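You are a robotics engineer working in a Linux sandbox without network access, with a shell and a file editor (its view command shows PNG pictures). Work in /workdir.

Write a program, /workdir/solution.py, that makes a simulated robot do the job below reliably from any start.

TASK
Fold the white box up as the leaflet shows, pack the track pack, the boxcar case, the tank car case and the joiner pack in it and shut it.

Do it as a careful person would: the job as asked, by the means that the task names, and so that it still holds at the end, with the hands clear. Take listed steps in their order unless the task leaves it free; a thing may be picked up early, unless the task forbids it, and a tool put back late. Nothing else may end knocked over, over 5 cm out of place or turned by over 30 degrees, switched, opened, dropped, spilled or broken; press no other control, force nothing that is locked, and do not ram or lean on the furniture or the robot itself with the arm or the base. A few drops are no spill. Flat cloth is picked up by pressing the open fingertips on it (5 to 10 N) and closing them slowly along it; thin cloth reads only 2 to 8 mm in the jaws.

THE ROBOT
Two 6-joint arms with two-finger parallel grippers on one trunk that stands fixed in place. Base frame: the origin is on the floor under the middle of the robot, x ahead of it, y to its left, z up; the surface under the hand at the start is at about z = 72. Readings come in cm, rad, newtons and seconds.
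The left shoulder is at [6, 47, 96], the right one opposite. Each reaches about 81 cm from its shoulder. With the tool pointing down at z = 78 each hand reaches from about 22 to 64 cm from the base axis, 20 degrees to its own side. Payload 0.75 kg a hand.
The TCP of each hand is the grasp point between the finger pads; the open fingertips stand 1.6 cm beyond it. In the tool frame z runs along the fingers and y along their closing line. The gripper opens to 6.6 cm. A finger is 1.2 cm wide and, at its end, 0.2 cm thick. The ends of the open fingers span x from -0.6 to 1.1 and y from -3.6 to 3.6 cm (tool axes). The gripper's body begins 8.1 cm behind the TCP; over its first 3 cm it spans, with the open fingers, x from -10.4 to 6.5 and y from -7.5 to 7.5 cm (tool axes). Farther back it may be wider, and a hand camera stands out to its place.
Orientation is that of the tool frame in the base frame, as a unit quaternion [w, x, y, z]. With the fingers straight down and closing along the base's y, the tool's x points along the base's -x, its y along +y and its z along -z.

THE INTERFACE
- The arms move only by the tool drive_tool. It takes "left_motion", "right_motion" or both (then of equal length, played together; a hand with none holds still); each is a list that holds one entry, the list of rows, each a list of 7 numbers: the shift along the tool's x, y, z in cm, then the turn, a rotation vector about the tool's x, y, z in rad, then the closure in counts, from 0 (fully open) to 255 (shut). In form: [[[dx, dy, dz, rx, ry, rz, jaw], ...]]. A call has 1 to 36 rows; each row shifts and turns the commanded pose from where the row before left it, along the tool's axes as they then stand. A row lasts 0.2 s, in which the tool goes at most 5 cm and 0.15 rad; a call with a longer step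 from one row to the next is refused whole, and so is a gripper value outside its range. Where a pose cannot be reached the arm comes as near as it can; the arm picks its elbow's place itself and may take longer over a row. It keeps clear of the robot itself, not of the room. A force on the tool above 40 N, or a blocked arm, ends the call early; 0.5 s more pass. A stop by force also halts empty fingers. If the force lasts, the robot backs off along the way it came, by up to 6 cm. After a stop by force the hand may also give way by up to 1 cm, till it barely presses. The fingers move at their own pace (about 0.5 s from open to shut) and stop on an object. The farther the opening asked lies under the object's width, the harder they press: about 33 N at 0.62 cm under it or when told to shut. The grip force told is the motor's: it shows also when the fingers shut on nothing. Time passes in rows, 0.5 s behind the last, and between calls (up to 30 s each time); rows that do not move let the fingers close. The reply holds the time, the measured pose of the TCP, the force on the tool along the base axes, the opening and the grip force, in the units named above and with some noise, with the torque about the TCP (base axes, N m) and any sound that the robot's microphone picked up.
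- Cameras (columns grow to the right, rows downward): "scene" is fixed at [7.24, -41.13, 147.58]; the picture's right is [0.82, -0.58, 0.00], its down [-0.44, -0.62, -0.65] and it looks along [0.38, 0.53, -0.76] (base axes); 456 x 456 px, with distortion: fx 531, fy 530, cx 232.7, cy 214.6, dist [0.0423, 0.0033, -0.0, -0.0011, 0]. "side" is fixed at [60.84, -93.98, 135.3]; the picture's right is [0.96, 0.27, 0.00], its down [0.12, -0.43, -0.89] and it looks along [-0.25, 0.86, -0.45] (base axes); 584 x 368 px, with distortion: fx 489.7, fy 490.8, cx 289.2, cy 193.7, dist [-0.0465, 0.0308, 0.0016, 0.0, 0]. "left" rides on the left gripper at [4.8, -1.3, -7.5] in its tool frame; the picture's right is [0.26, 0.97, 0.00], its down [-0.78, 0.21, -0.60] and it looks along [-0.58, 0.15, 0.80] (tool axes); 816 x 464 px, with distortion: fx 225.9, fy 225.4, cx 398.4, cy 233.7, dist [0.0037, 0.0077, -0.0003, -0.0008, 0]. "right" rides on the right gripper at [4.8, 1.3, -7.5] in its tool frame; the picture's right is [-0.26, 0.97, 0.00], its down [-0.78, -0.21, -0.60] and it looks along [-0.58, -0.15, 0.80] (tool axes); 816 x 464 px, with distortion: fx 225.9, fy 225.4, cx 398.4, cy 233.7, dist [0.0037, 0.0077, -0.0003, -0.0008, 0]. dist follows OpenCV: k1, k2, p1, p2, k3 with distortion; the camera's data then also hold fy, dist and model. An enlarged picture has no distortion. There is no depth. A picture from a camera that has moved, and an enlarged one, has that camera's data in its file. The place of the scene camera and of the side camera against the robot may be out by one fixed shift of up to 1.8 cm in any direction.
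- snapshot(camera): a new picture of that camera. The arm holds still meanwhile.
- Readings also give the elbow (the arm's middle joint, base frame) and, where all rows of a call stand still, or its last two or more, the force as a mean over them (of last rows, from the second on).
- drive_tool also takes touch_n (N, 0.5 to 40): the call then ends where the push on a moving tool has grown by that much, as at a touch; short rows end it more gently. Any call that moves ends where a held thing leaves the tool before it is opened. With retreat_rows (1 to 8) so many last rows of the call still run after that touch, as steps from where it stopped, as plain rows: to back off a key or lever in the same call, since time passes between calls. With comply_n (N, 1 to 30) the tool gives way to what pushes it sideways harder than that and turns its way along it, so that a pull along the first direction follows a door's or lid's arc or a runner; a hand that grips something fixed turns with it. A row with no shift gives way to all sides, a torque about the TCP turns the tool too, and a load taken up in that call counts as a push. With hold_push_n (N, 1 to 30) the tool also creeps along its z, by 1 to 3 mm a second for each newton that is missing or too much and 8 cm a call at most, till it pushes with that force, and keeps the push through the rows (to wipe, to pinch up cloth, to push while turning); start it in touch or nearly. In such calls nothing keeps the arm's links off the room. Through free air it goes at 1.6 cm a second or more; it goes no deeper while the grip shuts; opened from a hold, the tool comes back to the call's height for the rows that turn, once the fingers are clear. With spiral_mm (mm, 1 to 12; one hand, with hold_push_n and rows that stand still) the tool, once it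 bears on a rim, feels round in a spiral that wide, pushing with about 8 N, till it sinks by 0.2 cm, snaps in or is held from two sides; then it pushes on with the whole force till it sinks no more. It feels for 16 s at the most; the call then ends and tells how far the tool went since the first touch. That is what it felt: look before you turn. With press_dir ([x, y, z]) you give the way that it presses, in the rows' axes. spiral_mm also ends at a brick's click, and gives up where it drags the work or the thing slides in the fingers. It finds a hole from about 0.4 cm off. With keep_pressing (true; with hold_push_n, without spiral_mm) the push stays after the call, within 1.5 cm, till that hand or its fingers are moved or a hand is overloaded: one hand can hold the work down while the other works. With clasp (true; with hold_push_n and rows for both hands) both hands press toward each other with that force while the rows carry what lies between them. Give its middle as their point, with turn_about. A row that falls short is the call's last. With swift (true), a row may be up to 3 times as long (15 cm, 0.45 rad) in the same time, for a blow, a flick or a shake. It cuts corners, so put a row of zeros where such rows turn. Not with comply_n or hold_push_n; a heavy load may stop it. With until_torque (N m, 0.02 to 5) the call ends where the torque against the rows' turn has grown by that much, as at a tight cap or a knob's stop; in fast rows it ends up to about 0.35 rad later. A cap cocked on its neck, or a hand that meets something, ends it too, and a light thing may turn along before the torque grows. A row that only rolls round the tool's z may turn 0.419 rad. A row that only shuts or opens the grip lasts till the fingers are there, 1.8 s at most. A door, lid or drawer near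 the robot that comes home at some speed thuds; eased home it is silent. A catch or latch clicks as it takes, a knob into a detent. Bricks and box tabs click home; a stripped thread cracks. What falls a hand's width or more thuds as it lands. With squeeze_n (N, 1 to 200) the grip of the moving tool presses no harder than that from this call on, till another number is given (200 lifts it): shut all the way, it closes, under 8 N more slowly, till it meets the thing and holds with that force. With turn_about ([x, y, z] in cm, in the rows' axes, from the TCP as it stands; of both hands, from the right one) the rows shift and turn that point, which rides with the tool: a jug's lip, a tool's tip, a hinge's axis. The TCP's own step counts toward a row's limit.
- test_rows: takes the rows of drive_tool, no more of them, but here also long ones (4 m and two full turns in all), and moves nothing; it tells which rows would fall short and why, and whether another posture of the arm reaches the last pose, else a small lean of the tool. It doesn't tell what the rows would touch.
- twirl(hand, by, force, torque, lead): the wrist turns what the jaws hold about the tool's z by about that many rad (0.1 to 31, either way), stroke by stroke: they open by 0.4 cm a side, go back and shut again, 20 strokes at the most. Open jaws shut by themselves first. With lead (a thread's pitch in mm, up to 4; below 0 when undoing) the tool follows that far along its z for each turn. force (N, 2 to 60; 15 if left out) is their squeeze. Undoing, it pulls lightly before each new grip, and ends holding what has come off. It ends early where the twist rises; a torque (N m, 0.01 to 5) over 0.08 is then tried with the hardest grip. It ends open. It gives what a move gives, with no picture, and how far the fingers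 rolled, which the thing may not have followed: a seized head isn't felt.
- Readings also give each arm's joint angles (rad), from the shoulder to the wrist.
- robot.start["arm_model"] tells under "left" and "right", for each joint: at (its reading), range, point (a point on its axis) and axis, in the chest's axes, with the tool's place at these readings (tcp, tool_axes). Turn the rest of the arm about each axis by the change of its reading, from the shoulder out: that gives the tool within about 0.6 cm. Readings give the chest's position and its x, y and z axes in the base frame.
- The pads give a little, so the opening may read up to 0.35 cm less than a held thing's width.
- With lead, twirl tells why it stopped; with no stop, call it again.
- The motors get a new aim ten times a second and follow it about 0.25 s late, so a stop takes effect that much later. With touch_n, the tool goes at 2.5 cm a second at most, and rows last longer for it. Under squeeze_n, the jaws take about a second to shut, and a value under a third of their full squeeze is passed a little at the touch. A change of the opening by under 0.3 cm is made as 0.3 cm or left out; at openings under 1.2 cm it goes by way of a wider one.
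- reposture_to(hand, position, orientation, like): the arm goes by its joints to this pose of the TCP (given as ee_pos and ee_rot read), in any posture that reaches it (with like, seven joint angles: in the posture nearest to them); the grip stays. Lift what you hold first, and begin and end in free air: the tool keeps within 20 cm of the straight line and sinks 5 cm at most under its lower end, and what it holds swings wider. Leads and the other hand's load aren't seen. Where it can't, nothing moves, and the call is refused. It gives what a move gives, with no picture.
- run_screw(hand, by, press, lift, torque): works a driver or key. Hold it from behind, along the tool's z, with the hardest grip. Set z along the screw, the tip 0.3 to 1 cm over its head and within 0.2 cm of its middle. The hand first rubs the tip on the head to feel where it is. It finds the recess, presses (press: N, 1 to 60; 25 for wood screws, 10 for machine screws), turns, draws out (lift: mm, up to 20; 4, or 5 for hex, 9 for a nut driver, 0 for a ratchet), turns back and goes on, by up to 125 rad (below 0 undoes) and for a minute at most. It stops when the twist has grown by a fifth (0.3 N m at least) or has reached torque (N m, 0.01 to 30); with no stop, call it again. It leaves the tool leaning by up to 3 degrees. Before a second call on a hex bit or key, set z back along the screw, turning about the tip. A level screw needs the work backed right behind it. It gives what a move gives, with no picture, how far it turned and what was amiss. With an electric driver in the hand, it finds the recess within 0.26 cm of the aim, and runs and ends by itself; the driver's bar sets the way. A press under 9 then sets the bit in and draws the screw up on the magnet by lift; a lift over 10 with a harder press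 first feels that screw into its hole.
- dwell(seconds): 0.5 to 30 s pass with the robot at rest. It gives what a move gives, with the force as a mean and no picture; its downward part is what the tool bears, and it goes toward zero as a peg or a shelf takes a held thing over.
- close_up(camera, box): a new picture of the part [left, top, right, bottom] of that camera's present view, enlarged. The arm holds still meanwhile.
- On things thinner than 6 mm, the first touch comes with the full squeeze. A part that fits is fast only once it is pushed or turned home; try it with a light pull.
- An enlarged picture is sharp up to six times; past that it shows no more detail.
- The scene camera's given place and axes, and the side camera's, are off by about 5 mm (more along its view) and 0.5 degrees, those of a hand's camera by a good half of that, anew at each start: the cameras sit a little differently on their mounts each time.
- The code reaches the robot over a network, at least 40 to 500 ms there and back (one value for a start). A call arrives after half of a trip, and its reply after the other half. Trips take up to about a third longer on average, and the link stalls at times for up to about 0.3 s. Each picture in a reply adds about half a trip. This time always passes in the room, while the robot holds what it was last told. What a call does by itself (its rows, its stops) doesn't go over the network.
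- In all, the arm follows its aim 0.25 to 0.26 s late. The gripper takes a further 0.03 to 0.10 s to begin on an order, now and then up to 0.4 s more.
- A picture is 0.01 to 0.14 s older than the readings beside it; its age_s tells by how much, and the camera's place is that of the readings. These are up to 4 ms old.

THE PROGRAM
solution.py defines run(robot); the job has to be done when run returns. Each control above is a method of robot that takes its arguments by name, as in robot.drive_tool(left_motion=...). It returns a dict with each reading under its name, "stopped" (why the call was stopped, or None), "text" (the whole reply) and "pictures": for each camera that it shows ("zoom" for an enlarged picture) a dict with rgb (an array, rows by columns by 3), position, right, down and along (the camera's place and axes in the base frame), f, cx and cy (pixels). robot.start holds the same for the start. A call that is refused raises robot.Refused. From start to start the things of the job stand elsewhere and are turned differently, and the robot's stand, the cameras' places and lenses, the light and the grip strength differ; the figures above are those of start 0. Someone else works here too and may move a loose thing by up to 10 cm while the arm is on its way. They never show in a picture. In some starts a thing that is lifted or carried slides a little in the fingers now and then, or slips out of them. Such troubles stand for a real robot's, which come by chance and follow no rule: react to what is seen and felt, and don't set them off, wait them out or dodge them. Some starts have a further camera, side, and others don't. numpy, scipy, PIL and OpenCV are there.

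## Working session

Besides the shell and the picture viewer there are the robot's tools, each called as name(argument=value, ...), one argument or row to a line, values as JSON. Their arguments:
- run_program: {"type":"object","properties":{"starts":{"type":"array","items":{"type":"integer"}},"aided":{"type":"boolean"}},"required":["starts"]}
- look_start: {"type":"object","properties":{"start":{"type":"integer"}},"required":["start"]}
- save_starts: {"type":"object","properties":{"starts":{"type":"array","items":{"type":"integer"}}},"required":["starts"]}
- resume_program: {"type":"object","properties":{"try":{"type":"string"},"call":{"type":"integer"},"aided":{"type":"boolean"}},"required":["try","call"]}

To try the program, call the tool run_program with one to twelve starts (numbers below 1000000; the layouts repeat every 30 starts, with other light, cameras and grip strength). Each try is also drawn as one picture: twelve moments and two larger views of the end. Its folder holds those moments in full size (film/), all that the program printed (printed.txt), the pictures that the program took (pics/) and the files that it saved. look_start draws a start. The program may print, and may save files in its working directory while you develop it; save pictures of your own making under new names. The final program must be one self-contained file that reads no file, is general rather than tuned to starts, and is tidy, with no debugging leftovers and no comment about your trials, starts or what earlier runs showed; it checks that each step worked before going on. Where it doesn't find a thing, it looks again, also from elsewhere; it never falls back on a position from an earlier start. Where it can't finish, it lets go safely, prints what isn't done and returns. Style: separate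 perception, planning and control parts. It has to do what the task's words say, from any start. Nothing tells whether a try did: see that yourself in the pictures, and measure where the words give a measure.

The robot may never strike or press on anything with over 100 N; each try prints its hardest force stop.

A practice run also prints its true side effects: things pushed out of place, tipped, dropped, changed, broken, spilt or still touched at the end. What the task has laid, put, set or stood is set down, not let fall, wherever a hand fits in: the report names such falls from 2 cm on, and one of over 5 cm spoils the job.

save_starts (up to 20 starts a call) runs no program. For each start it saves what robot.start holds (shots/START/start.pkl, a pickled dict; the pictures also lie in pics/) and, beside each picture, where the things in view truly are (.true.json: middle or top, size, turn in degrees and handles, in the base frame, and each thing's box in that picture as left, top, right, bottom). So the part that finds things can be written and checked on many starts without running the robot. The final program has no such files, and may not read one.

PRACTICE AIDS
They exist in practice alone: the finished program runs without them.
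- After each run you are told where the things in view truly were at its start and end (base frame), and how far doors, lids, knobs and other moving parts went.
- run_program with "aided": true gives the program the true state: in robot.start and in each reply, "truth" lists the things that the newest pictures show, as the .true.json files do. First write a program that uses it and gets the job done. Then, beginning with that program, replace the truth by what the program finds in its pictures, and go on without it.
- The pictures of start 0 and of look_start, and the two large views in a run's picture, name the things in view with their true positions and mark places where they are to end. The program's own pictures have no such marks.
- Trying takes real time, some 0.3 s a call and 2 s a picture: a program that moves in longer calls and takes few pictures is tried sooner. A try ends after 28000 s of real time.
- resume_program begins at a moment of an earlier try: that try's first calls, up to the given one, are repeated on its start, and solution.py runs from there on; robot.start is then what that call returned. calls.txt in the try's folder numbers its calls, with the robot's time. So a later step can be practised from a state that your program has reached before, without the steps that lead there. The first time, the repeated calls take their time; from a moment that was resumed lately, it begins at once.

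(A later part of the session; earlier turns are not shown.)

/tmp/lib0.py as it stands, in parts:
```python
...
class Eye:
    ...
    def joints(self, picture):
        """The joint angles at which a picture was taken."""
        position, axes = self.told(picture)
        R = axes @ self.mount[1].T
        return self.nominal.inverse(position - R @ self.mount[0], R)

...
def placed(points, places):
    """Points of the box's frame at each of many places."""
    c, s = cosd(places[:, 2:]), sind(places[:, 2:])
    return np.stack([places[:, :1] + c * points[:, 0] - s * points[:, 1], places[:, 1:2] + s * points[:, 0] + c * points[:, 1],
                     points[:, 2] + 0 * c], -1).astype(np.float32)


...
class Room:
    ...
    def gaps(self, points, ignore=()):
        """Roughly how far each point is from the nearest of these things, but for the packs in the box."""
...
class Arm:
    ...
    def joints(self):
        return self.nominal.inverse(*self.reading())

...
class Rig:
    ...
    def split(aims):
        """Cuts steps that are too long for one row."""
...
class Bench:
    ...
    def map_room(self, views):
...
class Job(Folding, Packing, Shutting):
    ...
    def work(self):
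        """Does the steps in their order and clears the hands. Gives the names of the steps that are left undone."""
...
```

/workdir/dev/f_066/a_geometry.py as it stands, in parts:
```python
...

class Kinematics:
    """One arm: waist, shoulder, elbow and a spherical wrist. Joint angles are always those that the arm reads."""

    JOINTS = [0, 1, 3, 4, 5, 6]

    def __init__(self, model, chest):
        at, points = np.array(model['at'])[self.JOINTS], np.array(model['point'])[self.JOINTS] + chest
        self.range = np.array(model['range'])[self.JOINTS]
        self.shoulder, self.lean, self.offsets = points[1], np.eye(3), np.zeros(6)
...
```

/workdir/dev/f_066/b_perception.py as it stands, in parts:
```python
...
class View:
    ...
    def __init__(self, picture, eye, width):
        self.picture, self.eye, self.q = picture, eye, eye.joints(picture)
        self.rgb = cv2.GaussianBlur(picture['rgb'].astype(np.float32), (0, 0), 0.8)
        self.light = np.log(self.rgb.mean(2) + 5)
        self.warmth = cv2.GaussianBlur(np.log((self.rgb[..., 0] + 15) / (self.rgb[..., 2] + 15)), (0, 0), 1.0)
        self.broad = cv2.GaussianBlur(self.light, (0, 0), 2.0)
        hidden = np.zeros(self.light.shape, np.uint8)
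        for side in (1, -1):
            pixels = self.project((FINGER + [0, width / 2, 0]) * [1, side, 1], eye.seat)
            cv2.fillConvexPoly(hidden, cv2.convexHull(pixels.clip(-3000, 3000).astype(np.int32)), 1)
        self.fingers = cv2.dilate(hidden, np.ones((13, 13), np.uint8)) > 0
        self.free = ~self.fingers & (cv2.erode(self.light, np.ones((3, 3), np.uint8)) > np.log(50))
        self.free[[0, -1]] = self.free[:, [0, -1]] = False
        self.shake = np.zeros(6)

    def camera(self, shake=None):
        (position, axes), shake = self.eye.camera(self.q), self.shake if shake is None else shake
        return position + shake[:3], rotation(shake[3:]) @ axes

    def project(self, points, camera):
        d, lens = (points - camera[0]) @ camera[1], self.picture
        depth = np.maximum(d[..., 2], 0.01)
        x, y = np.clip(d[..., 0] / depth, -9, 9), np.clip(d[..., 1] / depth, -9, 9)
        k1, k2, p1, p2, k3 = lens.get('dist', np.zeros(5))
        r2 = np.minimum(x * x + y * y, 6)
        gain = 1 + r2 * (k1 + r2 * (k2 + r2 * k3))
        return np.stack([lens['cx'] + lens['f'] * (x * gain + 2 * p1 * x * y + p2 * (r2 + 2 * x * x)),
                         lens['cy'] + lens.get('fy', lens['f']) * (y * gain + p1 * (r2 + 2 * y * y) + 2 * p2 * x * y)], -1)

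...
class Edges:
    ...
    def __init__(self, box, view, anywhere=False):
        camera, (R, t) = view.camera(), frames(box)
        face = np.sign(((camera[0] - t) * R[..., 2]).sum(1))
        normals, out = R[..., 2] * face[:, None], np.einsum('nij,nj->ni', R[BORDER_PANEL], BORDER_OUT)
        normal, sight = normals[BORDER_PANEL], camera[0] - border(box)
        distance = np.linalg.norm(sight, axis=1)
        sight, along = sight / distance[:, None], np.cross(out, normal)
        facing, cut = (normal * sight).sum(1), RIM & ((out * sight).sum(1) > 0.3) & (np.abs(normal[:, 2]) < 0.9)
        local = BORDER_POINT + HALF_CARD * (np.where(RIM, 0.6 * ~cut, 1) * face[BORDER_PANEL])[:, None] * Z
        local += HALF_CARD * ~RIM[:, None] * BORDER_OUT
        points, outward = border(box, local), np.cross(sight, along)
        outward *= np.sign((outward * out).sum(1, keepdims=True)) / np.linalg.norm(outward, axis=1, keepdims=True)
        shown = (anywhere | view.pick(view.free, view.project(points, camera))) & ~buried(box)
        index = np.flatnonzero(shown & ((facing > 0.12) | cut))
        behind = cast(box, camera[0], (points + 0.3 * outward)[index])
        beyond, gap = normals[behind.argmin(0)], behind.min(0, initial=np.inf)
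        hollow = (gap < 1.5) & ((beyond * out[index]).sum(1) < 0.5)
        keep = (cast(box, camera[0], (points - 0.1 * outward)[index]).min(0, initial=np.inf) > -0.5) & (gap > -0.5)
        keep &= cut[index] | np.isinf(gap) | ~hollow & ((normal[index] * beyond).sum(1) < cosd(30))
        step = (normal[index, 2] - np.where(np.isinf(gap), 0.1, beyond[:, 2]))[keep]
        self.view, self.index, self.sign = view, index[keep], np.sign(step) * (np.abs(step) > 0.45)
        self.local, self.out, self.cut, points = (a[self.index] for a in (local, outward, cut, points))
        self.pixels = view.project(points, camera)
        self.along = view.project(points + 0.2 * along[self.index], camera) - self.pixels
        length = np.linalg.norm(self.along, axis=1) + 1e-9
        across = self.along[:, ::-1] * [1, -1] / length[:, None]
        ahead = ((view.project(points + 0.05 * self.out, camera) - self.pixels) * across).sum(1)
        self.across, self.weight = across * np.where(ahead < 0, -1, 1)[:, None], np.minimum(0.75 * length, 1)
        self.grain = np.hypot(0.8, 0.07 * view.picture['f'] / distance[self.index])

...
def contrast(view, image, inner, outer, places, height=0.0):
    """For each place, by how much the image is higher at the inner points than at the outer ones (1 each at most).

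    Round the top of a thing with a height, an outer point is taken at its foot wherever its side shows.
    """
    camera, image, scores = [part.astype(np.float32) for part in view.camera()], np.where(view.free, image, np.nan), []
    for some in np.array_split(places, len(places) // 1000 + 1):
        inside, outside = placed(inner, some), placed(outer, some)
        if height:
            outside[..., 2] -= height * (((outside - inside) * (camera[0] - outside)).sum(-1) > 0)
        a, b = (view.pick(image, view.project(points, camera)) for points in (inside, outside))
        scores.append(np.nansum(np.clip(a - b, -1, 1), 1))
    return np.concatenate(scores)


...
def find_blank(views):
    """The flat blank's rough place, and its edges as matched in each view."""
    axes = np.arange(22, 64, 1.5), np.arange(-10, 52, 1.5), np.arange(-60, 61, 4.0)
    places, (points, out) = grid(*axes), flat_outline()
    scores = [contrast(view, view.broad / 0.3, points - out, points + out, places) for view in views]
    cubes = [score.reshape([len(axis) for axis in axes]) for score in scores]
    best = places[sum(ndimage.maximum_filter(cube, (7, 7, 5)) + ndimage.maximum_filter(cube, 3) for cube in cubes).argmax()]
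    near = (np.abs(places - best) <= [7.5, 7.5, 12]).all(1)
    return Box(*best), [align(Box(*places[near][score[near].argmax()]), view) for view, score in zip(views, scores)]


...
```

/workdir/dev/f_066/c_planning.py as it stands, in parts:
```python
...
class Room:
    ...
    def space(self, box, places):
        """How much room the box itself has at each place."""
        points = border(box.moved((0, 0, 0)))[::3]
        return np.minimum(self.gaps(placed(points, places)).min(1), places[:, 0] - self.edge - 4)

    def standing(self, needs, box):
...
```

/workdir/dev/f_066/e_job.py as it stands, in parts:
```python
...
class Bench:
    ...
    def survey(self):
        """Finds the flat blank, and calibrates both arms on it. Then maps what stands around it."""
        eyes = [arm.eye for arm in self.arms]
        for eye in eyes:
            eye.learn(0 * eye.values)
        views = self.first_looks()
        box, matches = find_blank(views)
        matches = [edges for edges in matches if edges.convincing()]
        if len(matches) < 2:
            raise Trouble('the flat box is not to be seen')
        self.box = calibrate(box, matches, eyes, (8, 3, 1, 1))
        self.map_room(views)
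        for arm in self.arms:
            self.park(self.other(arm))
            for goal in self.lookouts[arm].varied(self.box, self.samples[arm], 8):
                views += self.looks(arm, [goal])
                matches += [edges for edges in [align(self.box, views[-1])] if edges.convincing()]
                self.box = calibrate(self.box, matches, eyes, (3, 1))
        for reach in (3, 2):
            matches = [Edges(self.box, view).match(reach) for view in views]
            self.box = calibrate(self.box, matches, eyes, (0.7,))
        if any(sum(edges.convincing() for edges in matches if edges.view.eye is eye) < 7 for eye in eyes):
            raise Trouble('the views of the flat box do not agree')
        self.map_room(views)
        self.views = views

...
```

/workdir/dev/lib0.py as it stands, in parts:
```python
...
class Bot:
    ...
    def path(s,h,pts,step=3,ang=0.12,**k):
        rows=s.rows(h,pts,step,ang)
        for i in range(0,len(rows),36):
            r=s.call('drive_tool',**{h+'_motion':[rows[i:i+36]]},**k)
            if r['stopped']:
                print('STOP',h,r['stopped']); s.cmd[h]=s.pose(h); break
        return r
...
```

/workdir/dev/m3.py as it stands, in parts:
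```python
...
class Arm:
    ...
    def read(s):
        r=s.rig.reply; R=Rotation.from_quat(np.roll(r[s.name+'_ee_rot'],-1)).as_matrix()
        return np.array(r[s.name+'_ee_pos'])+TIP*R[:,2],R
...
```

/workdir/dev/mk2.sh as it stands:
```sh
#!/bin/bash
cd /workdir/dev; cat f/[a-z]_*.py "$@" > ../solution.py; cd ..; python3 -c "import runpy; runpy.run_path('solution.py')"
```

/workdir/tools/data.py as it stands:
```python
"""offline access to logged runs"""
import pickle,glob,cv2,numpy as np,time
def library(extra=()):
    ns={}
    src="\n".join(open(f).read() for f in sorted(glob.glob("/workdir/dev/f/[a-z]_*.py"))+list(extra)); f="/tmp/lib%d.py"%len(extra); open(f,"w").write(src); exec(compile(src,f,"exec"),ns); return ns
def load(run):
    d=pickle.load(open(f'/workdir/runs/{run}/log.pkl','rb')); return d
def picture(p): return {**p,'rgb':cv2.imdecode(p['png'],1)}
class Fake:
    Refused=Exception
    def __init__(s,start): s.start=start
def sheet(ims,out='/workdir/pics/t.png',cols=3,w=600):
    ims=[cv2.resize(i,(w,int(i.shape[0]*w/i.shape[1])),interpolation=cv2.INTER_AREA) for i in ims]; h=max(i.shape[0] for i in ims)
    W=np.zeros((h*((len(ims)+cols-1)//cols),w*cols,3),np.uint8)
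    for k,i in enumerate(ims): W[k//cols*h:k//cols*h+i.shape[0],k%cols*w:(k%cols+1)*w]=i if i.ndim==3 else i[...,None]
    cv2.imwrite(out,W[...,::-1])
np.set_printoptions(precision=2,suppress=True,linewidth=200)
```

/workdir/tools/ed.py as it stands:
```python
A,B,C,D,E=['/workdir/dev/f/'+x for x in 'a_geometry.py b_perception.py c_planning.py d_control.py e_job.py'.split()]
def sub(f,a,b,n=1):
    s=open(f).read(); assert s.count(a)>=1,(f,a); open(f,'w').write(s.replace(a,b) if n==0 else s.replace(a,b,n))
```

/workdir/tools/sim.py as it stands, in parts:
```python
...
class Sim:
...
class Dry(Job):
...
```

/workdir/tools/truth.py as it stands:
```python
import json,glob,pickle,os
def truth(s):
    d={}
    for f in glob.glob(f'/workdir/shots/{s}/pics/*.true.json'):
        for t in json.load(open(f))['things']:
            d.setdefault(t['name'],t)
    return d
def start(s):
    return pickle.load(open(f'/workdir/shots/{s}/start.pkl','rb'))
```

```bash
cd /workdir; cat tools/sim.py; ls tools dev; free -m; nproc
```

```text
"""rendering dry run: perfect (skewed) arms, the box follows the program's belief with noise"""
import sys,os,traceback; sys.path.insert(0,'/workdir/tools'); sys.path.insert(0,'/workdir/dev')
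from data import *
from truth import start
from scipy.spatial import ConvexHull
L=library(); globals().update(L)
ROOMS=pickle.load(open('/workdir/dev/rooms.pkl','rb'))
L['FRICTION'][:]=0
Arm.aim=lambda self,q,F: self.nominal.forward(q)
Arm.bear=lambda *a:None
class Refused(Exception): pass
COL={'joiner pack':(50,90,190),'tank car case':(50,150,70),'boxcar case':(190,50,45),'track pack':(230,200,40),'board':(200,150,100)}
def hulls(w):
    jaw=JAW+[0,w/2,0]; inner=jaw*[1,0,1]+[0,w/2,0]
    a=np.r_[jaw,inner]; return [ConvexHull(x).equations for x in (a,a*[1,-1,1],BODY[:10],BODY[10:])]
def surface(box):
    pts=[]
    for name,(_,_,_,o) in PANELS.items():
        pts.append(np.array([box.on(name,*p) for p in CELLS[name]]))
    return np.concatenate(pts+[border(box)])
CELLS={}
for k,name in enumerate(PANELS):
    g=grid(np.arange(-15,15,1.0),np.arange(-20,35,1.0)); CELLS[name]=g[View.pick(PANEL_MAP,g*20+800)==k]
    if not len(CELLS[name]): CELLS[name]=np.array([PANELS[name][1]])
class Sim:
    Refused=Refused
    def __init__(s,n):
        s.rng=np.random.default_rng(n); s.start=start(n%30); r=ROOMS[n%30]; leaf=r['leaf'].copy()
        if n%30 in(12,17): leaf=np.array([r['box'][0]+25,25,0])
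        edge=r['edge'] if 37<leaf[0]-r['edge']<45 else leaf[0]-41
        s.room=Room(edge,r['wall'] if r['wall']>60 else 75,leaf); s.room.slabs={'board':BOARD.at(r['board'],0),**{k:PACKS[k].at(p,0.6) for k,p in r['packs'].items()}}
        s.box=Box(*r['box']); s.r={k:v for k,v in s.start.items() if k not in('pictures','arm_model')}; s.r['text']=''; s.r['stopped']=None
        s.eyes={a.name:a.eye for a in Rig(Fake(s.start)).arms}; s.q={a.name:a.joints() for a in Rig(Fake(s.start)).arms}
        for e in s.eyes.values(): e.learn(s.rng.normal(size=17)*Eye.SPREAD*0.5)
        s.held={}; s.calls=s.pics=0; s.travelling=False; s.tag=''; s.warned=set(); s.worst={}; s.shots=[]
    def warn(s,kind,msg):
        if (s.tag,kind) not in s.warned or (kind in('hands','room','box') and msg[1]<s.worst[s.tag,kind]-0.5): s.warned.add((s.tag,kind)); s.worst[s.tag,kind]=msg[1]; print('   !!',s.tag,kind,*msg)
    def links(s,h):
        p,R,pts,_=s.eyes[h].kin.chain(s.q[h]); t=np.linspace(0,1,8)[:,None]
        return np.r_[pts[1]+(pts[2]-pts[1])*t,pts[2]+(pts[3]-pts[2])*t,pts[3]+(p-12*R[:,2]-pts[3])*t], p+hand_points(s.r[h+'_grip_width'])@R.T
    def put(s,h,p,R):
        e=s.eyes[h]; q=e.nominal.inverse(p-TABLE+1.6*R[:,2],R)
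        if e.nominal.margin(q)<-0.05: s.warn('reach',(h,p)); return
        s.q[h]=q; s.r[h+'_ee_pos']=list(p); s.r[h+'_ee_rot']=list(np.roll(Rotation.from_matrix(R).as_quat(),1))
    def check(s,h):
        links,hand=s.links(h); o='left' if h=='right' else 'right'; l2,h2=s.links(o)
        g=s.room.gaps(hand,list(PACKS)+['board'] if not s.travelling else list(s.held.get(h,[])[:1])).min()
        if g<0.1: s.warn('room',(h,round(g,1),hand[0].round()))
        g=s.room.gaps(links,s.room.slabs).min()
        if g<3: s.warn('links-room',(h,round(g,1)))
        d=np.linalg.norm(links[:,None]-l2,axis=2).min()
        if d<9: s.warn('links',(h,round(d,1)))
        p,R=s.eyes[h].kin.forward(s.q[h]); H=hulls(s.r[h+'_grip_width'])
        loc=(h2-p)@R; d=min((loc@E[:,:3].T+E[:,3]).max(1).min() for E in H)
        if d<0.15: s.warn('hands',(h,round(d,1),s.travelling,s.job.box.local(p).round(),R[:,0].round(1)))
        if s.travelling:
            loc=(s.surf-p)@R; d=min((loc@E[:,:3].T+E[:,3]).max(1).min() for E in H)
            if d<0.3: s.warn('box',(h,round(d,1),p.round()))
    def drive_tool(s,**k):
        s.calls+=1; n=max(len(k.get(h+'_motion',[[]])[0]) for h in('left','right')); assert 1<=n<=36
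        if s.travelling: s.surf=surface(s.job.box)
        for i in range(n):
          for h in('left','right'):
            if h+'_motion' not in k: continue
            row=k[h+'_motion'][0][i]
            if np.linalg.norm(row[:3])>5 or (np.linalg.norm(row[3:6])>0.15): raise Refused('step %s'%row)
            p=np.array(s.r[h+'_ee_pos']); R=Rotation.from_quat(np.roll(s.r[h+'_ee_rot'],-1)).as_matrix()
            s.put(h,p+R@row[:3],R@rotation(row[3:6])); w=6.59*(1-row[6]/255); p,R=s.eyes[h].kin.forward(s.q[h])
            if h in s.held:
                name,width,dp,dR=s.held[h]; c=p+R@dp; s.room.slabs[name]=PACKS[name].at(np.r_[c[:2],heading((R@dR)[:,0])],c[2])
                if w>width+0.2:
                    del s.held[h]
                    s.inbox=getattr(s,'inbox',{}); s.inbox.pop(name,0)
                    if np.abs(s.box.local(c)[:2]).max()<9: base=0.16; s.inbox[name]=s.box.local(c),heading((R@dR)[:,0])-s.box['yaw']
                    else: base=0.6*(s.room.slabs['board'].outside(c)<0)
                    if abs(c[2]-base)>0.4: s.warn('drop',(name,c))
                    s.room.slabs[name]=PACKS[name].at(s.room.slabs[name].place,base)
                else: w=width
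            else:
                for name in PACKS:
                    place,base=s.room.slabs[name].place,s.room.slabs[name].base
                    if abs(w-1)<0.05 and np.linalg.norm(p-np.r_[place[:2],s.room.slabs[name].top])<1.6 and p[2]<s.room.slabs[name].top+0.4: s.room.slabs[name]=PACKS[name].at(np.r_[p[:2],place[2]],base); continue
                    if np.linalg.norm(p-np.r_[place[:2],base+0.8])<0.8:
                        width=np.abs(R[:,1]@turn(Z,place[2]))[:2]@PACKS[name].size[:2]; width=min(PACKS[name].size[:2],key=lambda a:abs(a-width))
                        if w<width: s.held[h]=name,width,(np.r_[place[:2],base]-p)@R,R.T@turn(Z,place[2]); w=width
            s.r[h+'_grip_width']=round(w,2)
            if i%2==0: s.check(h)
        s.r['t']+=0.8+0.2*n
        return dict(s.r)
    def reposture_to(s,hand,position,orientation,**k):
        s.put(hand,np.array(position),Rotation.from_quat(np.roll(orientation,-1)).as_matrix()); return dict(s.r)
    def dwell(s,seconds): s.r['t']+=seconds; s.calls+=1; return dict(s.r)
    def snapshot(s,camera):
        s.pics+=1; s.r['t']+=0.4; e=s.eyes[camera]; pic=dict(s.start['pictures'][camera]); pos,ax=e.camera(s.q[camera])
        u,v=np.meshgrid(np.arange(816.),np.arange(464.)); x,y=(u-pic['cx'])/pic['f'],(v-pic['cy'])/pic['fy']; pic['dist']=np.zeros(5)
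        rays=(np.stack([x,y,0*x+1],-1)@ax.T).astype(np.float32); t=np.where(rays[...,2]<-0.01,-pos[2]/np.minimum(rays[...,2],-0.01),1e4); g=pos+t[...,None]*rays
        img=np.where((g[...,0]>s.room.edge)&(g[...,1]<s.room.wall)&(t<1e4),150.,np.where(np.abs(g[...,1]-s.room.wall)<0.7,100,np.where(g[...,1]>s.room.wall,160,110)))[...,None]*np.array([1,1,1.]); depth=t+0.05
        def poly(pts,col):
            d=(pts-pos)@ax; out=[]
            for a,b in zip(d,np.roll(d,-1,0)):
                if a[2]>0.5: out.append(a)
                if (a[2]>0.5)!=(b[2]>0.5): out.append(a+(b-a)*(0.5-a[2])/(b[2]-a[2]))
            if len(out)<3: return
            d=np.array(out); px=np.c_[pic['cx']+pic['f']*d[:,0]/d[:,2],pic['cy']+pic['fy']*d[:,1]/d[:,2]]
            m=np.zeros((464*2,816*2),np.uint8); cv2.fillPoly(m,[np.round((px*2+0.5)*16).astype(np.int32)],255,shift=4); m=cv2.resize(m,(816,464),interpolation=cv2.INTER_AREA); i=np.nonzero(m)
            n=unit(np.cross(pts-pts[0],np.roll(pts,-1,0)-pts[0]).sum(0)); n*=np.sign(n@(pos-pts[0])); tt=((pts[0]-pos)@n)/np.minimum(rays[i]@n,-1e-4)
            ok=tt<depth[i]+0.02; i=tuple(a[ok] for a in i); a=m[i][:,None]/255; a=np.where(np.abs(img[i]-np.array(col)*(0.68+0.32*max(n[2],-0.5))).max(1,keepdims=True)<3,1,a)
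            img[i]=img[i]*(1-a)+a*np.array(col)*(0.68+0.32*max(n[2],-0.5)+0.03*n[0]); depth[i]=np.where(a[:,0]>0.5,tt[ok],depth[i])
        for name,(_,_,_,o) in PANELS.items(): poly(np.array([s.box.on(name,*p) for p in o]),(235,230,220))
        for name,(_,_,_,o) in PANELS.items():
            for a,b in zip(o,o[1:]+o[:1]):
                k=np.linalg.norm(BORDER_POINT[:,:2]-(np.array(a)+b)/2,axis=1)+9*(BORDER_PANEL!=list(PANELS).index(name))
                if RIM[k.argmin()] and abs(s.box.frame(name)[0][2,2])<0.95: poly(np.array([s.box.on(name,*a,-0.08),s.box.on(name,*b,-0.08),s.box.on(name,*b,0.08),s.box.on(name,*a,0.08)]),(130,95,60))
        lf=s.room.leaflet; poly(np.array([lf.at(0,-21,0),lf.at(0,21,0),lf.at(13,21,26),lf.at(13,-21,26)]),(300,300,300))
        for name,sl in s.room.slabs.items():
            place,base=sl.place,sl.base
            a,b,c=PACKS.get(name,BOARD).size; B=Box(*place); cs=[(a/2,b/2),(-a/2,b/2),(-a/2,-b/2),(a/2,-b/2)]
            for c0,c1 in zip(cs,cs[1:]+cs[:1]): poly(np.array([B.at(*c0,base),B.at(*c1,base),B.at(*c1,base+c),B.at(*c0,base+c)]),COL[name])
            poly(np.array([B.at(*p,base+c) for p in cs]),COL[name])
        p,R=e.kin.forward(s.q[camera])
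        for side in(1,-1):
            d=(p+((FINGER+[0,s.r[camera+'_grip_width']/2,0])*[1,side,1])@R.T-pos)@ax; d[:,2]=np.maximum(d[:,2],0.01)
            cv2.fillConvexPoly(img,cv2.convexHull(np.c_[pic['cx']+pic['f']*(d[:,0]/d[:,2]).clip(-9,9),pic['cy']+pic['fy']*(d[:,1]/d[:,2]).clip(-9,9)].astype(np.int32)),(25,25,25))
        pic['rgb']=(img+s.rng.normal(size=(464,816,1))*2).clip(0,255).astype(np.uint8); p,R=e.nominal.forward(s.q[camera]); A=R@e.mount[1]
        pic.update(position=p+R@e.mount[0]+TABLE,right=A[:,0],down=A[:,1],along=A[:,2]); s.shots=s.shots[-5:]+[pic['rgb']]
        return dict(pictures={camera:pic},text='',stopped=None)
class Dry(Job):
    def __init__(s,m): super().__init__(m); s.m=m; m.job=s
    def follow(s):
        m=s.m; b=s.box
        m.box=b.but({**{k:b[k]+m.rng.normal()*d for k,d in zip(PLACE,(0.3,0.3,1))},**{k:b[k]+m.rng.normal()*1.5 for k in s.names}})
        for name,(c,yaw) in getattr(m,'inbox',{}).items(): m.room.slabs[name]=PACKS[name].at(np.r_[m.box.at(*c)[:2],yaw+m.box['yaw']],0.16)
    def observe(s,arm):
        s.names=[n for g in s.doubts for n in g]; s.follow(); t0=time.time(); n0=s.m.pics
        try: super().observe(arm)
        finally:
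            d={k:round(s.box[k]-s.m.box[k],1) for k in[*PLACE,*s.names]}
            if V or max(map(abs,d.values()))>2 or s.m.pics-n0>2: print('   obs',s.m.tag,arm.name,s.m.pics-n0,'%.1fs'%(time.time()-t0),s.box.place.round(1),{k:float(v) for k,v in d.items()})
    def travel(s,arm,goal):
        s.m.travelling=True
        try: super().travel(arm,goal)
        finally: s.m.travelling=False
    def map_room(s,views):
        super().map_room(views); r,t=s.room,s.m.room
        if abs(r.edge-t.edge)>1 or abs(r.wall-t.wall)>2 or np.abs(r.leaflet.place-t.leaflet.place).max()>3: print('   room',len(views),r.edge,t.edge,r.wall,t.wall,r.leaflet.place,t.leaflet.place)
    def abut(s,way):
        super().abut(way); r=s.m.room; r.slabs={k:v.at(v.place+0.9*way.distance*way.inward,v.base) for k,v in r.slabs.items()}
    def lift_edge(s,way): super().lift_edge(way); return True
    def latch(s,way,box): s.rig.clicks=2; super().latch(way,box)
    def rake(s,way,end): print('   rake',way.name,way.arm.name,way.pack.place.round(1),end.place.round(1)); super().rake(way,end)
    def carry(s,way,end):
        s.m.tag='carry '+way.name
        if V or end.base!=FLOOR: print('   carry' if end.base==FLOOR else '   RELAY',way.name[:5],way.arm.name,way.lean,way.roll,round(way.limit,1),*((round(s.room.fitness(way,s.box),1),way.spot) if end.base==FLOOR else (way.pack.place.round(),end.place.round(),end.base)))
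        super().carry(way,end)
    def rock(s,*a): r=super().rock(*a); return r+8*(r>78)
    def shift(s,place):
        if V: print('   shift',s.box.place.round(1),place)
        super().shift(place)
def wrap(name):
    f=getattr(Job,name)
    def g(s,*a):
        s.m.tag=name+str(a[0] if a else ''); t0,c0=s.m.r['t'],time.time()
        try: return f(s,*a)
        except Trouble: 
            if V: traceback.print_exc(limit=-2)
            s.m.fails=getattr(s.m,'fails',0)+1
            if s.m.fails>2: traceback.print_exc(limit=-2); raise SystemExit
            raise
        finally:
            if V: print(s.m.tag,'robot %.0f cpu %.0f'%(s.m.r['t']-t0,time.time()-c0),s.box and s.box.place.round(1),flush=True)
    setattr(Dry,name,g)
for name in 'survey make_room raise_flap fold_ears fold_front raise_back fill shut'.split(): wrap(name)
if __name__=='__main__':
    V='-v' in sys.argv
    for n in map(int,[a for a in sys.argv[1:] if a!='-v']):
        m=Sim(n); t0=time.time(); print('LAYOUT',n,flush=True)
        try: print('undone',Dry(m).work(),'robot %.0f calls %d pics %d cpu %.0f'%(m.r['t'],m.calls,m.pics,time.time()-t0),flush=True)
        except SystemExit: sheet(m.shots)
        except Exception: traceback.print_exc(limit=-4); sheet(m.shots) if m.shots else 0
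dev:
a1.py
a10.py
a11.py
a12.py
a13.py
a14.py
a15.py
a2.py
a3.py
a4.py
a5.py
a6.py
a7.py
a8.py
a9.py
box0.py
cal61.pkl
cal_0.pkl
cal_11.pkl
cal_14.pkl
cal_20.pkl
cal_24.pkl
cal_29.pkl
cal_6.pkl
cal_8.pkl
e1.py
e10.py
e11.py
e12.py
e13.py
e14.py
e15.py
e16.py
e17.py
e18.py
e19.py
e2.py
e20.py
e21.py
e22.py
e23.py
e24.py
e25.py
e26.py
e27.py
e28.py
e29.py
e3.py
e30.py
e31.py
e32.py
e33.py
e34.py
e35.py
e36.py
e37.py
e38.py
e4.py
e5.py
e6.py
e7.py
e8.py
e9.py
err15.pkl
err6.pkl
f
f_063
f_064
f_066
fit0.py
hook.py
hy.py
k3.py
kin0.py
lib0.py
lib1.py
lib2.py
m3.py
mk.sh
mk2.sh
model15.py
p3.py
p3_run060.py
rooms.pkl
s1.py
s70.py
v1.py
v10.py
v11.py
v12.py
v13.py
v14.py
v2.py
v3.py
v4.py
v5.py
v6.py
v7.py
v8.py
v9.py

tools:
ang.py
app.py
catches.py
creep.py
data.py
dump.py
ed.py
ev.py
ev2.py
gape.py
kick.py
last.sh
lay.py
lay2.py
lay3.py
lifts.py
mock.py
mont.py
obs.py
packev.py
packs.py
ptrace.py
rd.py
rtrace.py
shots.py
sim.py
simpack.py
smoke.py
surv.py
top.py
trace.py
truth.py
               total        used        free      shared  buff/cache   available
Mem:            3984         369        3573          13         277        3614
Swap:              0           0           0
2
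```

```bash
cd /workdir; cat > /tmp/e1.py <<'EOF'
import sys; sys.path.insert(0,'/workdir/tools')
from ed import *
sub(B,'''        self.picture, self.eye, self.q = picture, eye, eye.joints(picture)
        self.rgb = cv2.GaussianBlur(picture['rgb'].astype(np.float32), (0, 0), 0.8)
        self.light = np.log(self.rgb.mean(2) + 5)
        self.warmth = cv2.GaussianBlur(np.log((self.rgb[..., 0] + 15) / (self.rgb[..., 2] + 15)), (0, 0), 1.0)
        self.broad = cv2.GaussianBlur(self.light, (0, 0), 2.0)
''','''        self.eye, self.q = eye, eye.joints(picture)
        self.lens = {key: value for key, value in picture.items() if key != 'rgb'}
        rgb = cv2.GaussianBlur(picture['rgb'].astype(np.float32), (0, 0), 0.8)
        self.rgb, self.light = rgb.round().astype(np.uint8), np.log(rgb.mean(2) + 5)
        self.warmth = cv2.GaussianBlur(np.log((rgb[..., 0] + 15) / (rgb[..., 2] + 15)), (0, 0), 1.0)
''')
sub(B,'''    def camera(self, shake=None):
''','''    def broad(self):
        return cv2.GaussianBlur(self.light, (0, 0), 2.0)

    def camera(self, shake=None):
''')
sub(B,"camera[1], self.picture","camera[1], self.lens")
sub(B,"view.picture['f']","view.lens['f']")
sub(B,"view.broad /","view.broad() /",0)
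EOF
python3 /tmp/e1.py; grep -n "\.picture\b" dev/f/*.py tools/*.py | head; cat tools/data.py; cat > /tmp/mem.py <<'EOF'
import sys,resource,tracemalloc; sys.argv,args=sys.argv[:1],sys.argv[1:]
src=open('/workdir/tools/sim.py').read().split("if __name__==")[0]; exec(compile(src,'sim','exec'))
V=False
def rss(): return resource.getrusage(resource.RUSAGE_SELF).ru_maxrss/1024
print('base',rss())
tracemalloc.start()
stack=[]
def watch(owner,name):
    f=getattr(owner,name) if not isinstance(owner,dict) else owner[name]
    def g(*a,**k):
        c0,_=tracemalloc.get_traced_memory(); tracemalloc.reset_peak()
        r=f(*a,**k); c,p=tracemalloc.get_traced_memory()
        if p-c0>PEAK.get(name,25e6)*1.1: PEAK[name]=p-c0; print(name,'held %.0f peak +%.0f rss %.0f'%(c0/1e6,(p-c0)/1e6,rss()),flush=True)
        return r
    if isinstance(owner,dict): owner[name]=g
    else: setattr(owner,name,g)
PEAK={}
for n in 'find_blank calibrate find_table find_leaflet relocate locate layout route'.split(): watch(L,n)
for n in '__init__ varied telling over'.split(): watch(Lookouts,n)
for n in 'ample site relaying raking'.split(): watch(Room,n)
watch(Slab,'find')
m=Sim(int(args[0])); print(Dry(m).work(),rss())
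EOF
dev/mk2.sh; OMP_NUM_THREADS=1 timeout 500 python3 /tmp/mem.py 14
```

```text
tools/obs.py:24:    im=v.picture['rgb'].astype(float); im=np.clip((im-128)*gain+128,0,255).astype(np.uint8); S=2; im=cv2.resize(im,None,fx=S,fy=S,interpolation=cv2.INTER_CUBIC)
tools/surv.py:23:            im=e.view.picture['rgb'].copy()
"""offline access to logged runs"""
import pickle,glob,cv2,numpy as np,time
def library(extra=()):
    ns={}
    src="\n".join(open(f).read() for f in sorted(glob.glob("/workdir/dev/f/[a-z]_*.py"))+list(extra)); f="/tmp/lib%d.py"%len(extra); open(f,"w").write(src); exec(compile(src,f,"exec"),ns); return ns
def load(run):
    d=pickle.load(open(f'/workdir/runs/{run}/log.pkl','rb')); return d
def picture(p): return {**p,'rgb':cv2.imdecode(p['png'],1)}
class Fake:
    Refused=Exception
    def __init__(s,start): s.start=start
def sheet(ims,out='/workdir/pics/t.png',cols=3,w=600):
    ims=[cv2.resize(i,(w,int(i.shape[0]*w/i.shape[1])),interpolation=cv2.INTER_AREA) for i in ims]; h=max(i.shape[0] for i in ims)
    W=np.zeros((h*((len(ims)+cols-1)//cols),w*cols,3),np.uint8)
    for k,i in enumerate(ims): W[k//cols*h:k//cols*h+i.shape[0],k%cols*w:(k%cols+1)*w]=i if i.ndim==3 else i[...,None]
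    cv2.imwrite(out,W[...,::-1])
np.set_printoptions(precision=2,suppress=True,linewidth=200)
base 94.5546875
find held 40 peak +32 rss 193
__init__ held 40 peak +79 rss 225
varied held 54 peak +34 rss 225
find_table held 133 peak +28 rss 288
find held 133 peak +56 rss 309
ample held 133 peak +495 rss 759
telling held 133 peak +106 rss 759
over held 44 peak +62 rss 759
site held 44 peak +28 rss 759
   !! raise_flapright side links-room left 2.7
site held 44 peak +495 rss 759
   obs raise_flapleft lid wing left 2 6.6s [ 33.8  39.4 -16.3] {'x': 0.0, 'y': -0.1, 'yaw': -0.0, 'left lid wing': -2.5}
   obs raise_flapleft lid wing left 2 4.6s [ 34.3  39.8 -17.1] {'x': 0.0, 'y': -0.2, 'yaw': -0.1, 'left lid wing': 24.0}
Trying to raise the back wall: the back wall does not stay up
relaying held 50 peak +41 rss 759
```

```bash
cd /workdir; cat > /tmp/e1.py <<'EOF'
import sys; sys.path.insert(0,'/workdir/tools')
from ed import *
sub(A,'''class Kinematics:''','''def piecewise(function, rows, size=500):
    """A function of many rows, worked out for some of them at a time to spare memory."""
    return np.concatenate([function(some) for some in np.array_split(rows, len(rows) // size + 1)])


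class Kinematics:''')
sub(B,'''    camera, image, scores = [part.astype(np.float32) for part in view.camera()], np.where(view.free, image, np.nan), []
    for some in np.array_split(places, len(places) // 1000 + 1):
''','''    camera, image = [part.astype(np.float32) for part in view.camera()], np.where(view.free, image, np.nan)

    def scores(some):
''')
sub(B,'''        scores.append(np.nansum(np.clip(a - b, -1, 1), 1))
    return np.concatenate(scores)
''','''        return np.nansum(np.clip(a - b, -1, 1), 1)

    return piecewise(scores, places)
''')
sub(C,'''        return np.minimum(self.gaps(placed(points, places)).min(1), places[:, 0] - self.edge - 4)
''','''        gaps = piecewise(lambda some: self.gaps(placed(points, some)).min(1), places)
        return np.minimum(gaps, places[:, 0] - self.edge - 4)
''')
sub(E,'''        self.map_room(views)
        self.views = views
''','''        self.map_room(views)
        self.views = views[-2:]
''')
EOF
python3 /tmp/e1.py; cat tools/kick.py; cat tools/gape.py; ls runs | tail -15
```

```text
import sys,glob,os; sys.path.insert(0,'/workdir/tools')
from dump import *
for run in sorted(glob.glob('/workdir/runs/06[346]_start*')):
    if not os.path.exists(run+'/log.pkl'): continue
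    d=load(os.path.basename(run)); T={}; prevT={}; g={'left':0,'right':0}; w0={}
    for i,l in enumerate(d['log'],1):
        r=l['reply']; prevT=dict(T); T.update({t['name'].replace('white box ',''):t for t in r.get('truth') or []})
        if 't' not in r: continue
        for a in g:
            f=r[a+'_finger_force']; w=r[a+'_grip_width']
            if l['tag'] and 'pack the' in l['tag'] and g[a]>10 and f<3 and 2.5<w0[a]<5.5:
                def loc(T):
                    B=Box(*T['white box']['centre'][:2],T['white box']['yaw'])
                    return B,{n:np.r_[B.local(np.r_[T[n]['centre'][:2],0])[:2],(T[n]['yaw']-B['yaw'])%180] for n in PACKS if n in T and np.abs(B.local(np.r_[T[n]['centre'][:2],0])[:2]).max()<8}
                B0,P0=loc(prevT); B1,P1=loc(T); tip=B0.local(np.array(r[a+'_ee_pos']))
                R=Rotation.from_quat(np.roll(r[a+'_ee_rot'],-1)).as_matrix()
                if P0 and np.abs(tip[:2]).max()<9.5:
                    rows=[round(x[6]) for x in l['args'][a+'_motion'][0]]
                    print(run[-11:].strip('/'),i,a[0],'ln%+.0f'%np.degrees(np.arcsin((R[:,2]@B0.R)[1])),'w %.2f>%.2f'%(w0[a],w),'B%+.1f%+.1f'%tuple(B0.local(B1.origin)[:2]),' '.join('%s %.1f,%.1f'%(n[:2],*P0[n][:2])+('>%+.1f%+.1f'%tuple((P1[n]-P0[n])[:2]) if n in P1 and np.abs(P1[n]-P0[n])[:2].max()>0.19 else '') for n in P0))
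            g[a]=f; w0[a]=w
import sys,glob,re,os; sys.path.insert(0,'/workdir/tools')
from data import *
for run in sorted(glob.glob('/workdir/runs/06[346]_start*')):
    if not os.path.exists(run+'/log.pkl'): continue
    d=load(os.path.basename(run)); T={}; out=[]; on=False; seq=[]
    for i,l in enumerate(d['log'],1):
        r=l['reply']; T.update({t['name'].replace('white box ',''):t for t in r.get('truth') or []})
        if l['tag'] and 'shut' in l['tag']:
            seq.append((i,l['name'],[k[0] for k in l['args'] if k.endswith('motion')],T['back wall']['now'],T['lid']['now'],T['lid flap']['now'],T['white box']['centre'][:2],T['white box']['yaw']))
    if not seq: continue
    dw=[k for k,s in enumerate(seq) if s[1]=='dwell']
    if not dw: print(run[-12:],'no dwell'); continue
    k=dw[0]; j=k-1
    while seq[j][2]!=['l']: j-=1
    s=seq[j+1]; part=seq[j+1:k]
    g=lambda s:180-s[3]-s[4]
    clear=min(16.4*np.sin(np.radians(g(x)))-4.5*np.sin(np.radians(x[5]-g(x))) for x in part[:int(np.argmax([x[5] for x in part]))+1])
    top=max(part,key=lambda x:x[5])
    print(run[-11:],s[6],s[7],'gape0 %.1f'%g(s),'min clear %.2f'%clear,'tuck max %.0f at gape %.0f'%(top[5],g(top)),'moved',np.round(np.subtract(seq[k][6],s[6]),1),'end',seq[min(k+4,len(seq)-1)][3:6])
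065_start22
065_start29
065_start8
066_start63
066_start65
066_start68
066_start71
066_start72
066_start74
066_start76
066_start77
066_start82
066_start86
066_start88
066_start89
```

```bash
cd /workdir; dev/mk2.sh; OMP_NUM_THREADS=1 python3 tools/kick.py; OMP_NUM_THREADS=1 python3 tools/gape.py
```

```text
064_start32 813 r ln+33 w 3.09>3.79 B-0.2-0.1 tr -4.9,0.2>+0.4+0.1
064_start32 844 l ln+15 w 3.71>4.40 B+0.0+0.0 tr -4.5,0.2 bo 0.1,-3.1
064_start32 874 r ln+33 w 3.83>4.52 B+0.5-0.3 tr -4.6,0.2>-0.2+0.2 bo 0.0,-3.3>-1.3+0.4 ta 4.8,-2.4>-0.5+0.1
064_start32 928 r ln+33 w 5.02>5.71 B+0.0+0.0 tr -4.9,0.5 bo -1.2,-2.8 ta 4.2,-2.3 jo 2.3,4.7
064_start37 752 r ln+31 w 3.11>3.82 B-0.1-0.1 tr -4.8,0.1
064_start37 781 r ln+30 w 3.71>4.41 B+0.0+0.0 tr -4.6,0.1 bo 0.0,-2.4
064_start37 835 r ln+30 w 5.04>5.74 B+0.0+0.0 tr -4.5,0.0 bo 0.2,-2.5 jo 2.7,4.5
064_start37 864 r ln+30 w 3.80>4.50 B+0.2-0.2 tr -4.6,0.1 bo -0.0,-2.6>-1.0+0.3 ta 4.8,-2.5>-0.2+0.0 jo 2.5,4.5
064_start46 954 l ln-29 w 3.70>4.47 B-0.5+0.0 bo -5.0,-3.8>+0.6-0.1
064_start51 839 r ln+15 w 3.12>3.79 B+0.0+0.0 tr -4.7,-0.1
064_start51 868 r ln+30 w 3.86>4.56 B+0.5-0.8 tr -4.8,-0.2 ta 4.8,-2.7>-0.4+0.2
064_start51 924 r ln+30 w 5.09>5.81 B+0.0+0.0 tr -4.9,-0.0 ta 4.3,-2.5 jo 2.5,4.3
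064_start51 968 r ln+15 w 3.84>4.56 B+0.0+0.0 tr -4.9,-0.0 bo -0.2,-2.2>+0.2+0.0 ta 4.5,-2.3>+1.4+0.2 jo 2.5,4.3
064_start59 792 l ln-0 w 5.06>5.74 B+0.0+0.0 jo 2.2,4.2
064_start59 845 r ln+31 w 3.85>4.55 B+0.0+0.0 bo 0.1,-2.5 jo 2.2,4.2
064_start59 901 r ln+13 w 3.70>4.42 B+0.1+0.1 bo 0.0,-3.1>-2.6-0.1 ta 4.9,-2.2>-0.4-0.2 jo 1.8,4.4
064_start59 930 l ln-31 w 3.12>4.11 B+0.0+0.0 tr -4.7,-0.5>-1.1+0.1 bo -2.4,-3.2>+0.4-0.0 ta 4.4,-2.4 jo 1.8,4.5
066_start65 816 r ln+31 w 3.10>3.80 B-0.2-0.2 tr -4.9,0.0>+0.3-0.0
066_start65 848 l ln-29 w 3.70>4.40 B+0.6+0.0 tr -4.7,0.1>-0.2-0.1 ta 4.6,-2.8>-0.7-0.0
066_start65 903 l ln-29 w 3.70>4.39 B+0.0+0.0 tr -4.9,0.0>-0.2+0.0 bo -0.3,-2.8 ta 4.3,-3.1>+1.7-0.4
066_start65 931 l ln+31 w 5.04>5.74 B+0.0+0.0 tr -5.2,0.0 bo -0.3,-2.8 ta 6.0,-3.4 jo 2.5,4.9
066_start68 740 r ln+17 w 3.10>3.81 B-0.1-0.0 tr -4.8,-0.1
066_start68 770 r ln+17 w 3.71>4.42 B+0.0+0.0 tr -4.8,-0.1 bo 0.2,-2.3
066_start68 800 r ln+31 w 3.71>4.38 B+0.5-0.4 tr -4.8,-0.1 bo 0.0,-2.2>-1.3+0.6 ta 4.9,-2.2>-0.2+0.2
066_start68 827 r ln+32 w 5.06>5.76 B+0.0+0.0 tr -5.0,0.1 bo -1.3,-1.6 ta 4.5,-2.0 jo 2.5,5.4
066_start72 783 r ln+15 w 3.70>4.39 B+0.0+0.0 bo 0.0,-2.3
066_start72 814 r ln+30 w 3.70>4.42 B+0.3-0.2 bo -0.1,-2.3>-1.2+0.2 ta 4.8,-2.2>-0.3+0.1
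066_start72 868 r ln+33 w 3.20>3.93 B+0.0+0.0 tr -4.8,-1.1>-0.2-0.0 bo -1.3,-2.0>+0.2+0.0 ta 4.4,-2.1
066_start72 900 l ln+13 w 5.05>5.78 B+0.0+0.0 tr -5.1,-0.8 bo -1.7,-3.8 ta 4.5,-1.9 jo 2.1,4.9
066_start76 1081 r ln+31 w 3.15>3.85 B-0.3-0.2 tr -5.0,0.3>+0.2-0.0
066_start76 1108 r ln+30 w 3.72>4.38 B+0.0+0.0 tr -4.8,0.4 bo -0.0,-4.2>+0.1+0.5
066_start76 1162 l ln-29 w 3.70>4.40 B+0.7-0.0 tr -4.9,0.4>-0.4-0.1 bo -0.0,-3.5>-1.1-0.2 ta 4.8,-2.2>-0.5+0.1
066_start76 1230 l ln+34 w 5.06>5.76 B+0.0+0.0 tr -5.3,0.3 bo -1.1,-3.7 ta 4.2,-2.1 jo 2.5,3.5
066_start77 1347 r ln+29 w 3.11>3.82 B+0.0+0.1 tr -3.7,-2.0
066_start77 1376 r ln+15 w 3.11>3.82 B-0.3-0.1 tr -5.0,0.6>+0.2-0.1
066_start77 1407 r ln+15 w 3.71>4.41 B+0.0+0.0 tr -4.8,0.5 bo -0.0,-2.0
066_start77 1438 r ln+29 w 3.76>4.46 B+0.5-0.2 tr -4.8,0.5>-0.3+0.2 bo -0.1,-2.1>-1.3+0.5 ta 4.7,-2.5>-0.5+0.1
066_start77 1511 l ln+30 w 5.04>5.76 B+0.7-0.2 tr -5.1,0.6 bo -1.4,-1.6>-0.2-0.6 ta 4.2,-2.4>-0.2+0.0 jo 4.0,4.2>-0.5+0.1
066_start82 849 r ln+28 w 3.12>3.80 B-0.4-0.2 tr -4.9,0.0>+0.3+0.1
066_start82 877 r ln+28 w 3.72>4.42 B-0.1+0.0 tr -4.6,0.1>-0.2+0.0 bo 0.3,-2.3
066_start82 934 l ln-31 w 3.70>4.40 B+0.8+0.2 tr -4.8,0.1>-0.2-0.1 bo 0.2,-2.3>-1.2-0.4 ta 4.9,-2.6>-0.7-0.1
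066_start82 1034 l ln+28 w 5.06>5.76 B+0.0+0.0 tr -5.0,0.0 bo -1.2,-2.6 ta 4.1,-2.7 jo 2.7,4.6
066_start88 683 r ln+16 w 3.10>3.82 B+0.0+0.0 tr -4.5,0.0
066_start88 713 r ln+16 w 3.71>4.43 B+0.0+0.0 tr -4.5,0.0 bo 0.4,-2.2
066_start88 743 r ln+32 w 3.71>4.39 B+0.5-0.1 tr -4.5,-0.0>-0.3+0.0 bo 0.3,-2.2>-1.5+0.5 ta 5.0,-2.4>-0.5-0.0
066_start88 775 r ln+32 w 5.04>5.76 B+0.0+0.0 tr -4.8,0.0 bo -1.2,-1.7 ta 4.5,-2.6 jo 2.6,5.4
/063_start0 [32.6, 5.8] -4.0 gape0 19.3 min clear -0.10 tuck max 121 at gape 15 moved [-0.1 -0.1] end (89.3, 92.7, 87.5)
063_start13 [35.4, 12.6] -12.0 gape0 17.9 min clear -0.33 tuck max 121 at gape 14 moved [-0.1 -0.1] end (87.8, 93.3, 86.6)
063_start15 [38.1, 0.8] -10.0 gape0 20.8 min clear -1.04 tuck max 108 at gape 12 moved [0.1 0.5] end (87.8, 93.2, 86.7)
063_start18 [29.2, 13.7] 0.0 gape0 21.1 min clear -0.38 tuck max 109 at gape 14 moved [0.1 0.1] end (87.8, 94.1, 85.8)
063_start20 [31.9, 12.9] -6.0 gape0 19.2 min clear -0.04 tuck max 124 at gape 15 moved [-0.2 -0.2] end (87.8, 93.3, 86.6)
063_start24 [36.8, 1.6] -15.0 gape0 18.5 min clear -0.30 tuck max 120 at gape 14 moved [0. 0.] end (88.6, 93.6, 86.4)
/063_start9 [31.9, 10.0] -1.0 gape0 21.0 min clear 0.14 tuck max 116 at gape 16 moved [0. 0.] end (87.8, 94.3, 85.6)
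064_start32 [29.5, 14.8] 1.0 gape0 21.1 min clear -0.68 tuck max 113 at gape 13 moved [-0.1  0.1] end (87.8, 94.1, 85.8)
064_start37 [40.5, 3.3] -4.0 gape0 19.3 min clear -0.67 tuck max 112 at gape 13 moved [-0.2 -0.1] end (87.9, 93.9, 86.0)
064_start51 [29.2, 8.0] -5.0 gape0 20.7 min clear -0.64 tuck max 104 at gape 14 moved [0.1 0.4] end (87.8, 94.1, 85.8)
066_start65 [38.0, 11.9] 6.0 gape0 21.4 min clear -0.71 tuck max 114 at gape 13 moved [0.1 0. ] end (87.4, 87.1, 90.5)
066_start68 [40.0, 2.7] -10.0 gape0 17.2 min clear -0.67 tuck max 77 at gape 12 moved [0.2 1. ] end (83.8, 59.7, 43.1)
066_start72 [33.3, 11.3] -2.0 gape0 19.3 min clear -0.62 tuck max 119 at gape 13 moved [0.1 0.1] end (87.4, 87.3, 91.2)
066_start76 [38.0, 12.7] 6.0 gape0 22.5 min clear -0.28 tuck max 115 at gape 15 moved [0.1 0.3] end (87.8, 94.3, 85.6)
066_start77 [33.1, 11.0] 2.0 gape0 19.7 min clear -0.52 tuck max 116 at gape 14 moved [-0.1 -0.1] end (88.7, 93.5, 86.5)
066_start82 [38.6, 11.9] 0.0 gape0 20.0 min clear -0.37 tuck max 115 at gape 14 moved [-0.2 -0.1] end (88.3, 93.8, 86.1)
066_start88 [40.2, 3.6] -8.0 gape0 16.6 min clear -0.89 tuck max 74 at gape 11 moved [-1.1  0.6] end (84.1, 61.0, 50.1)
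```

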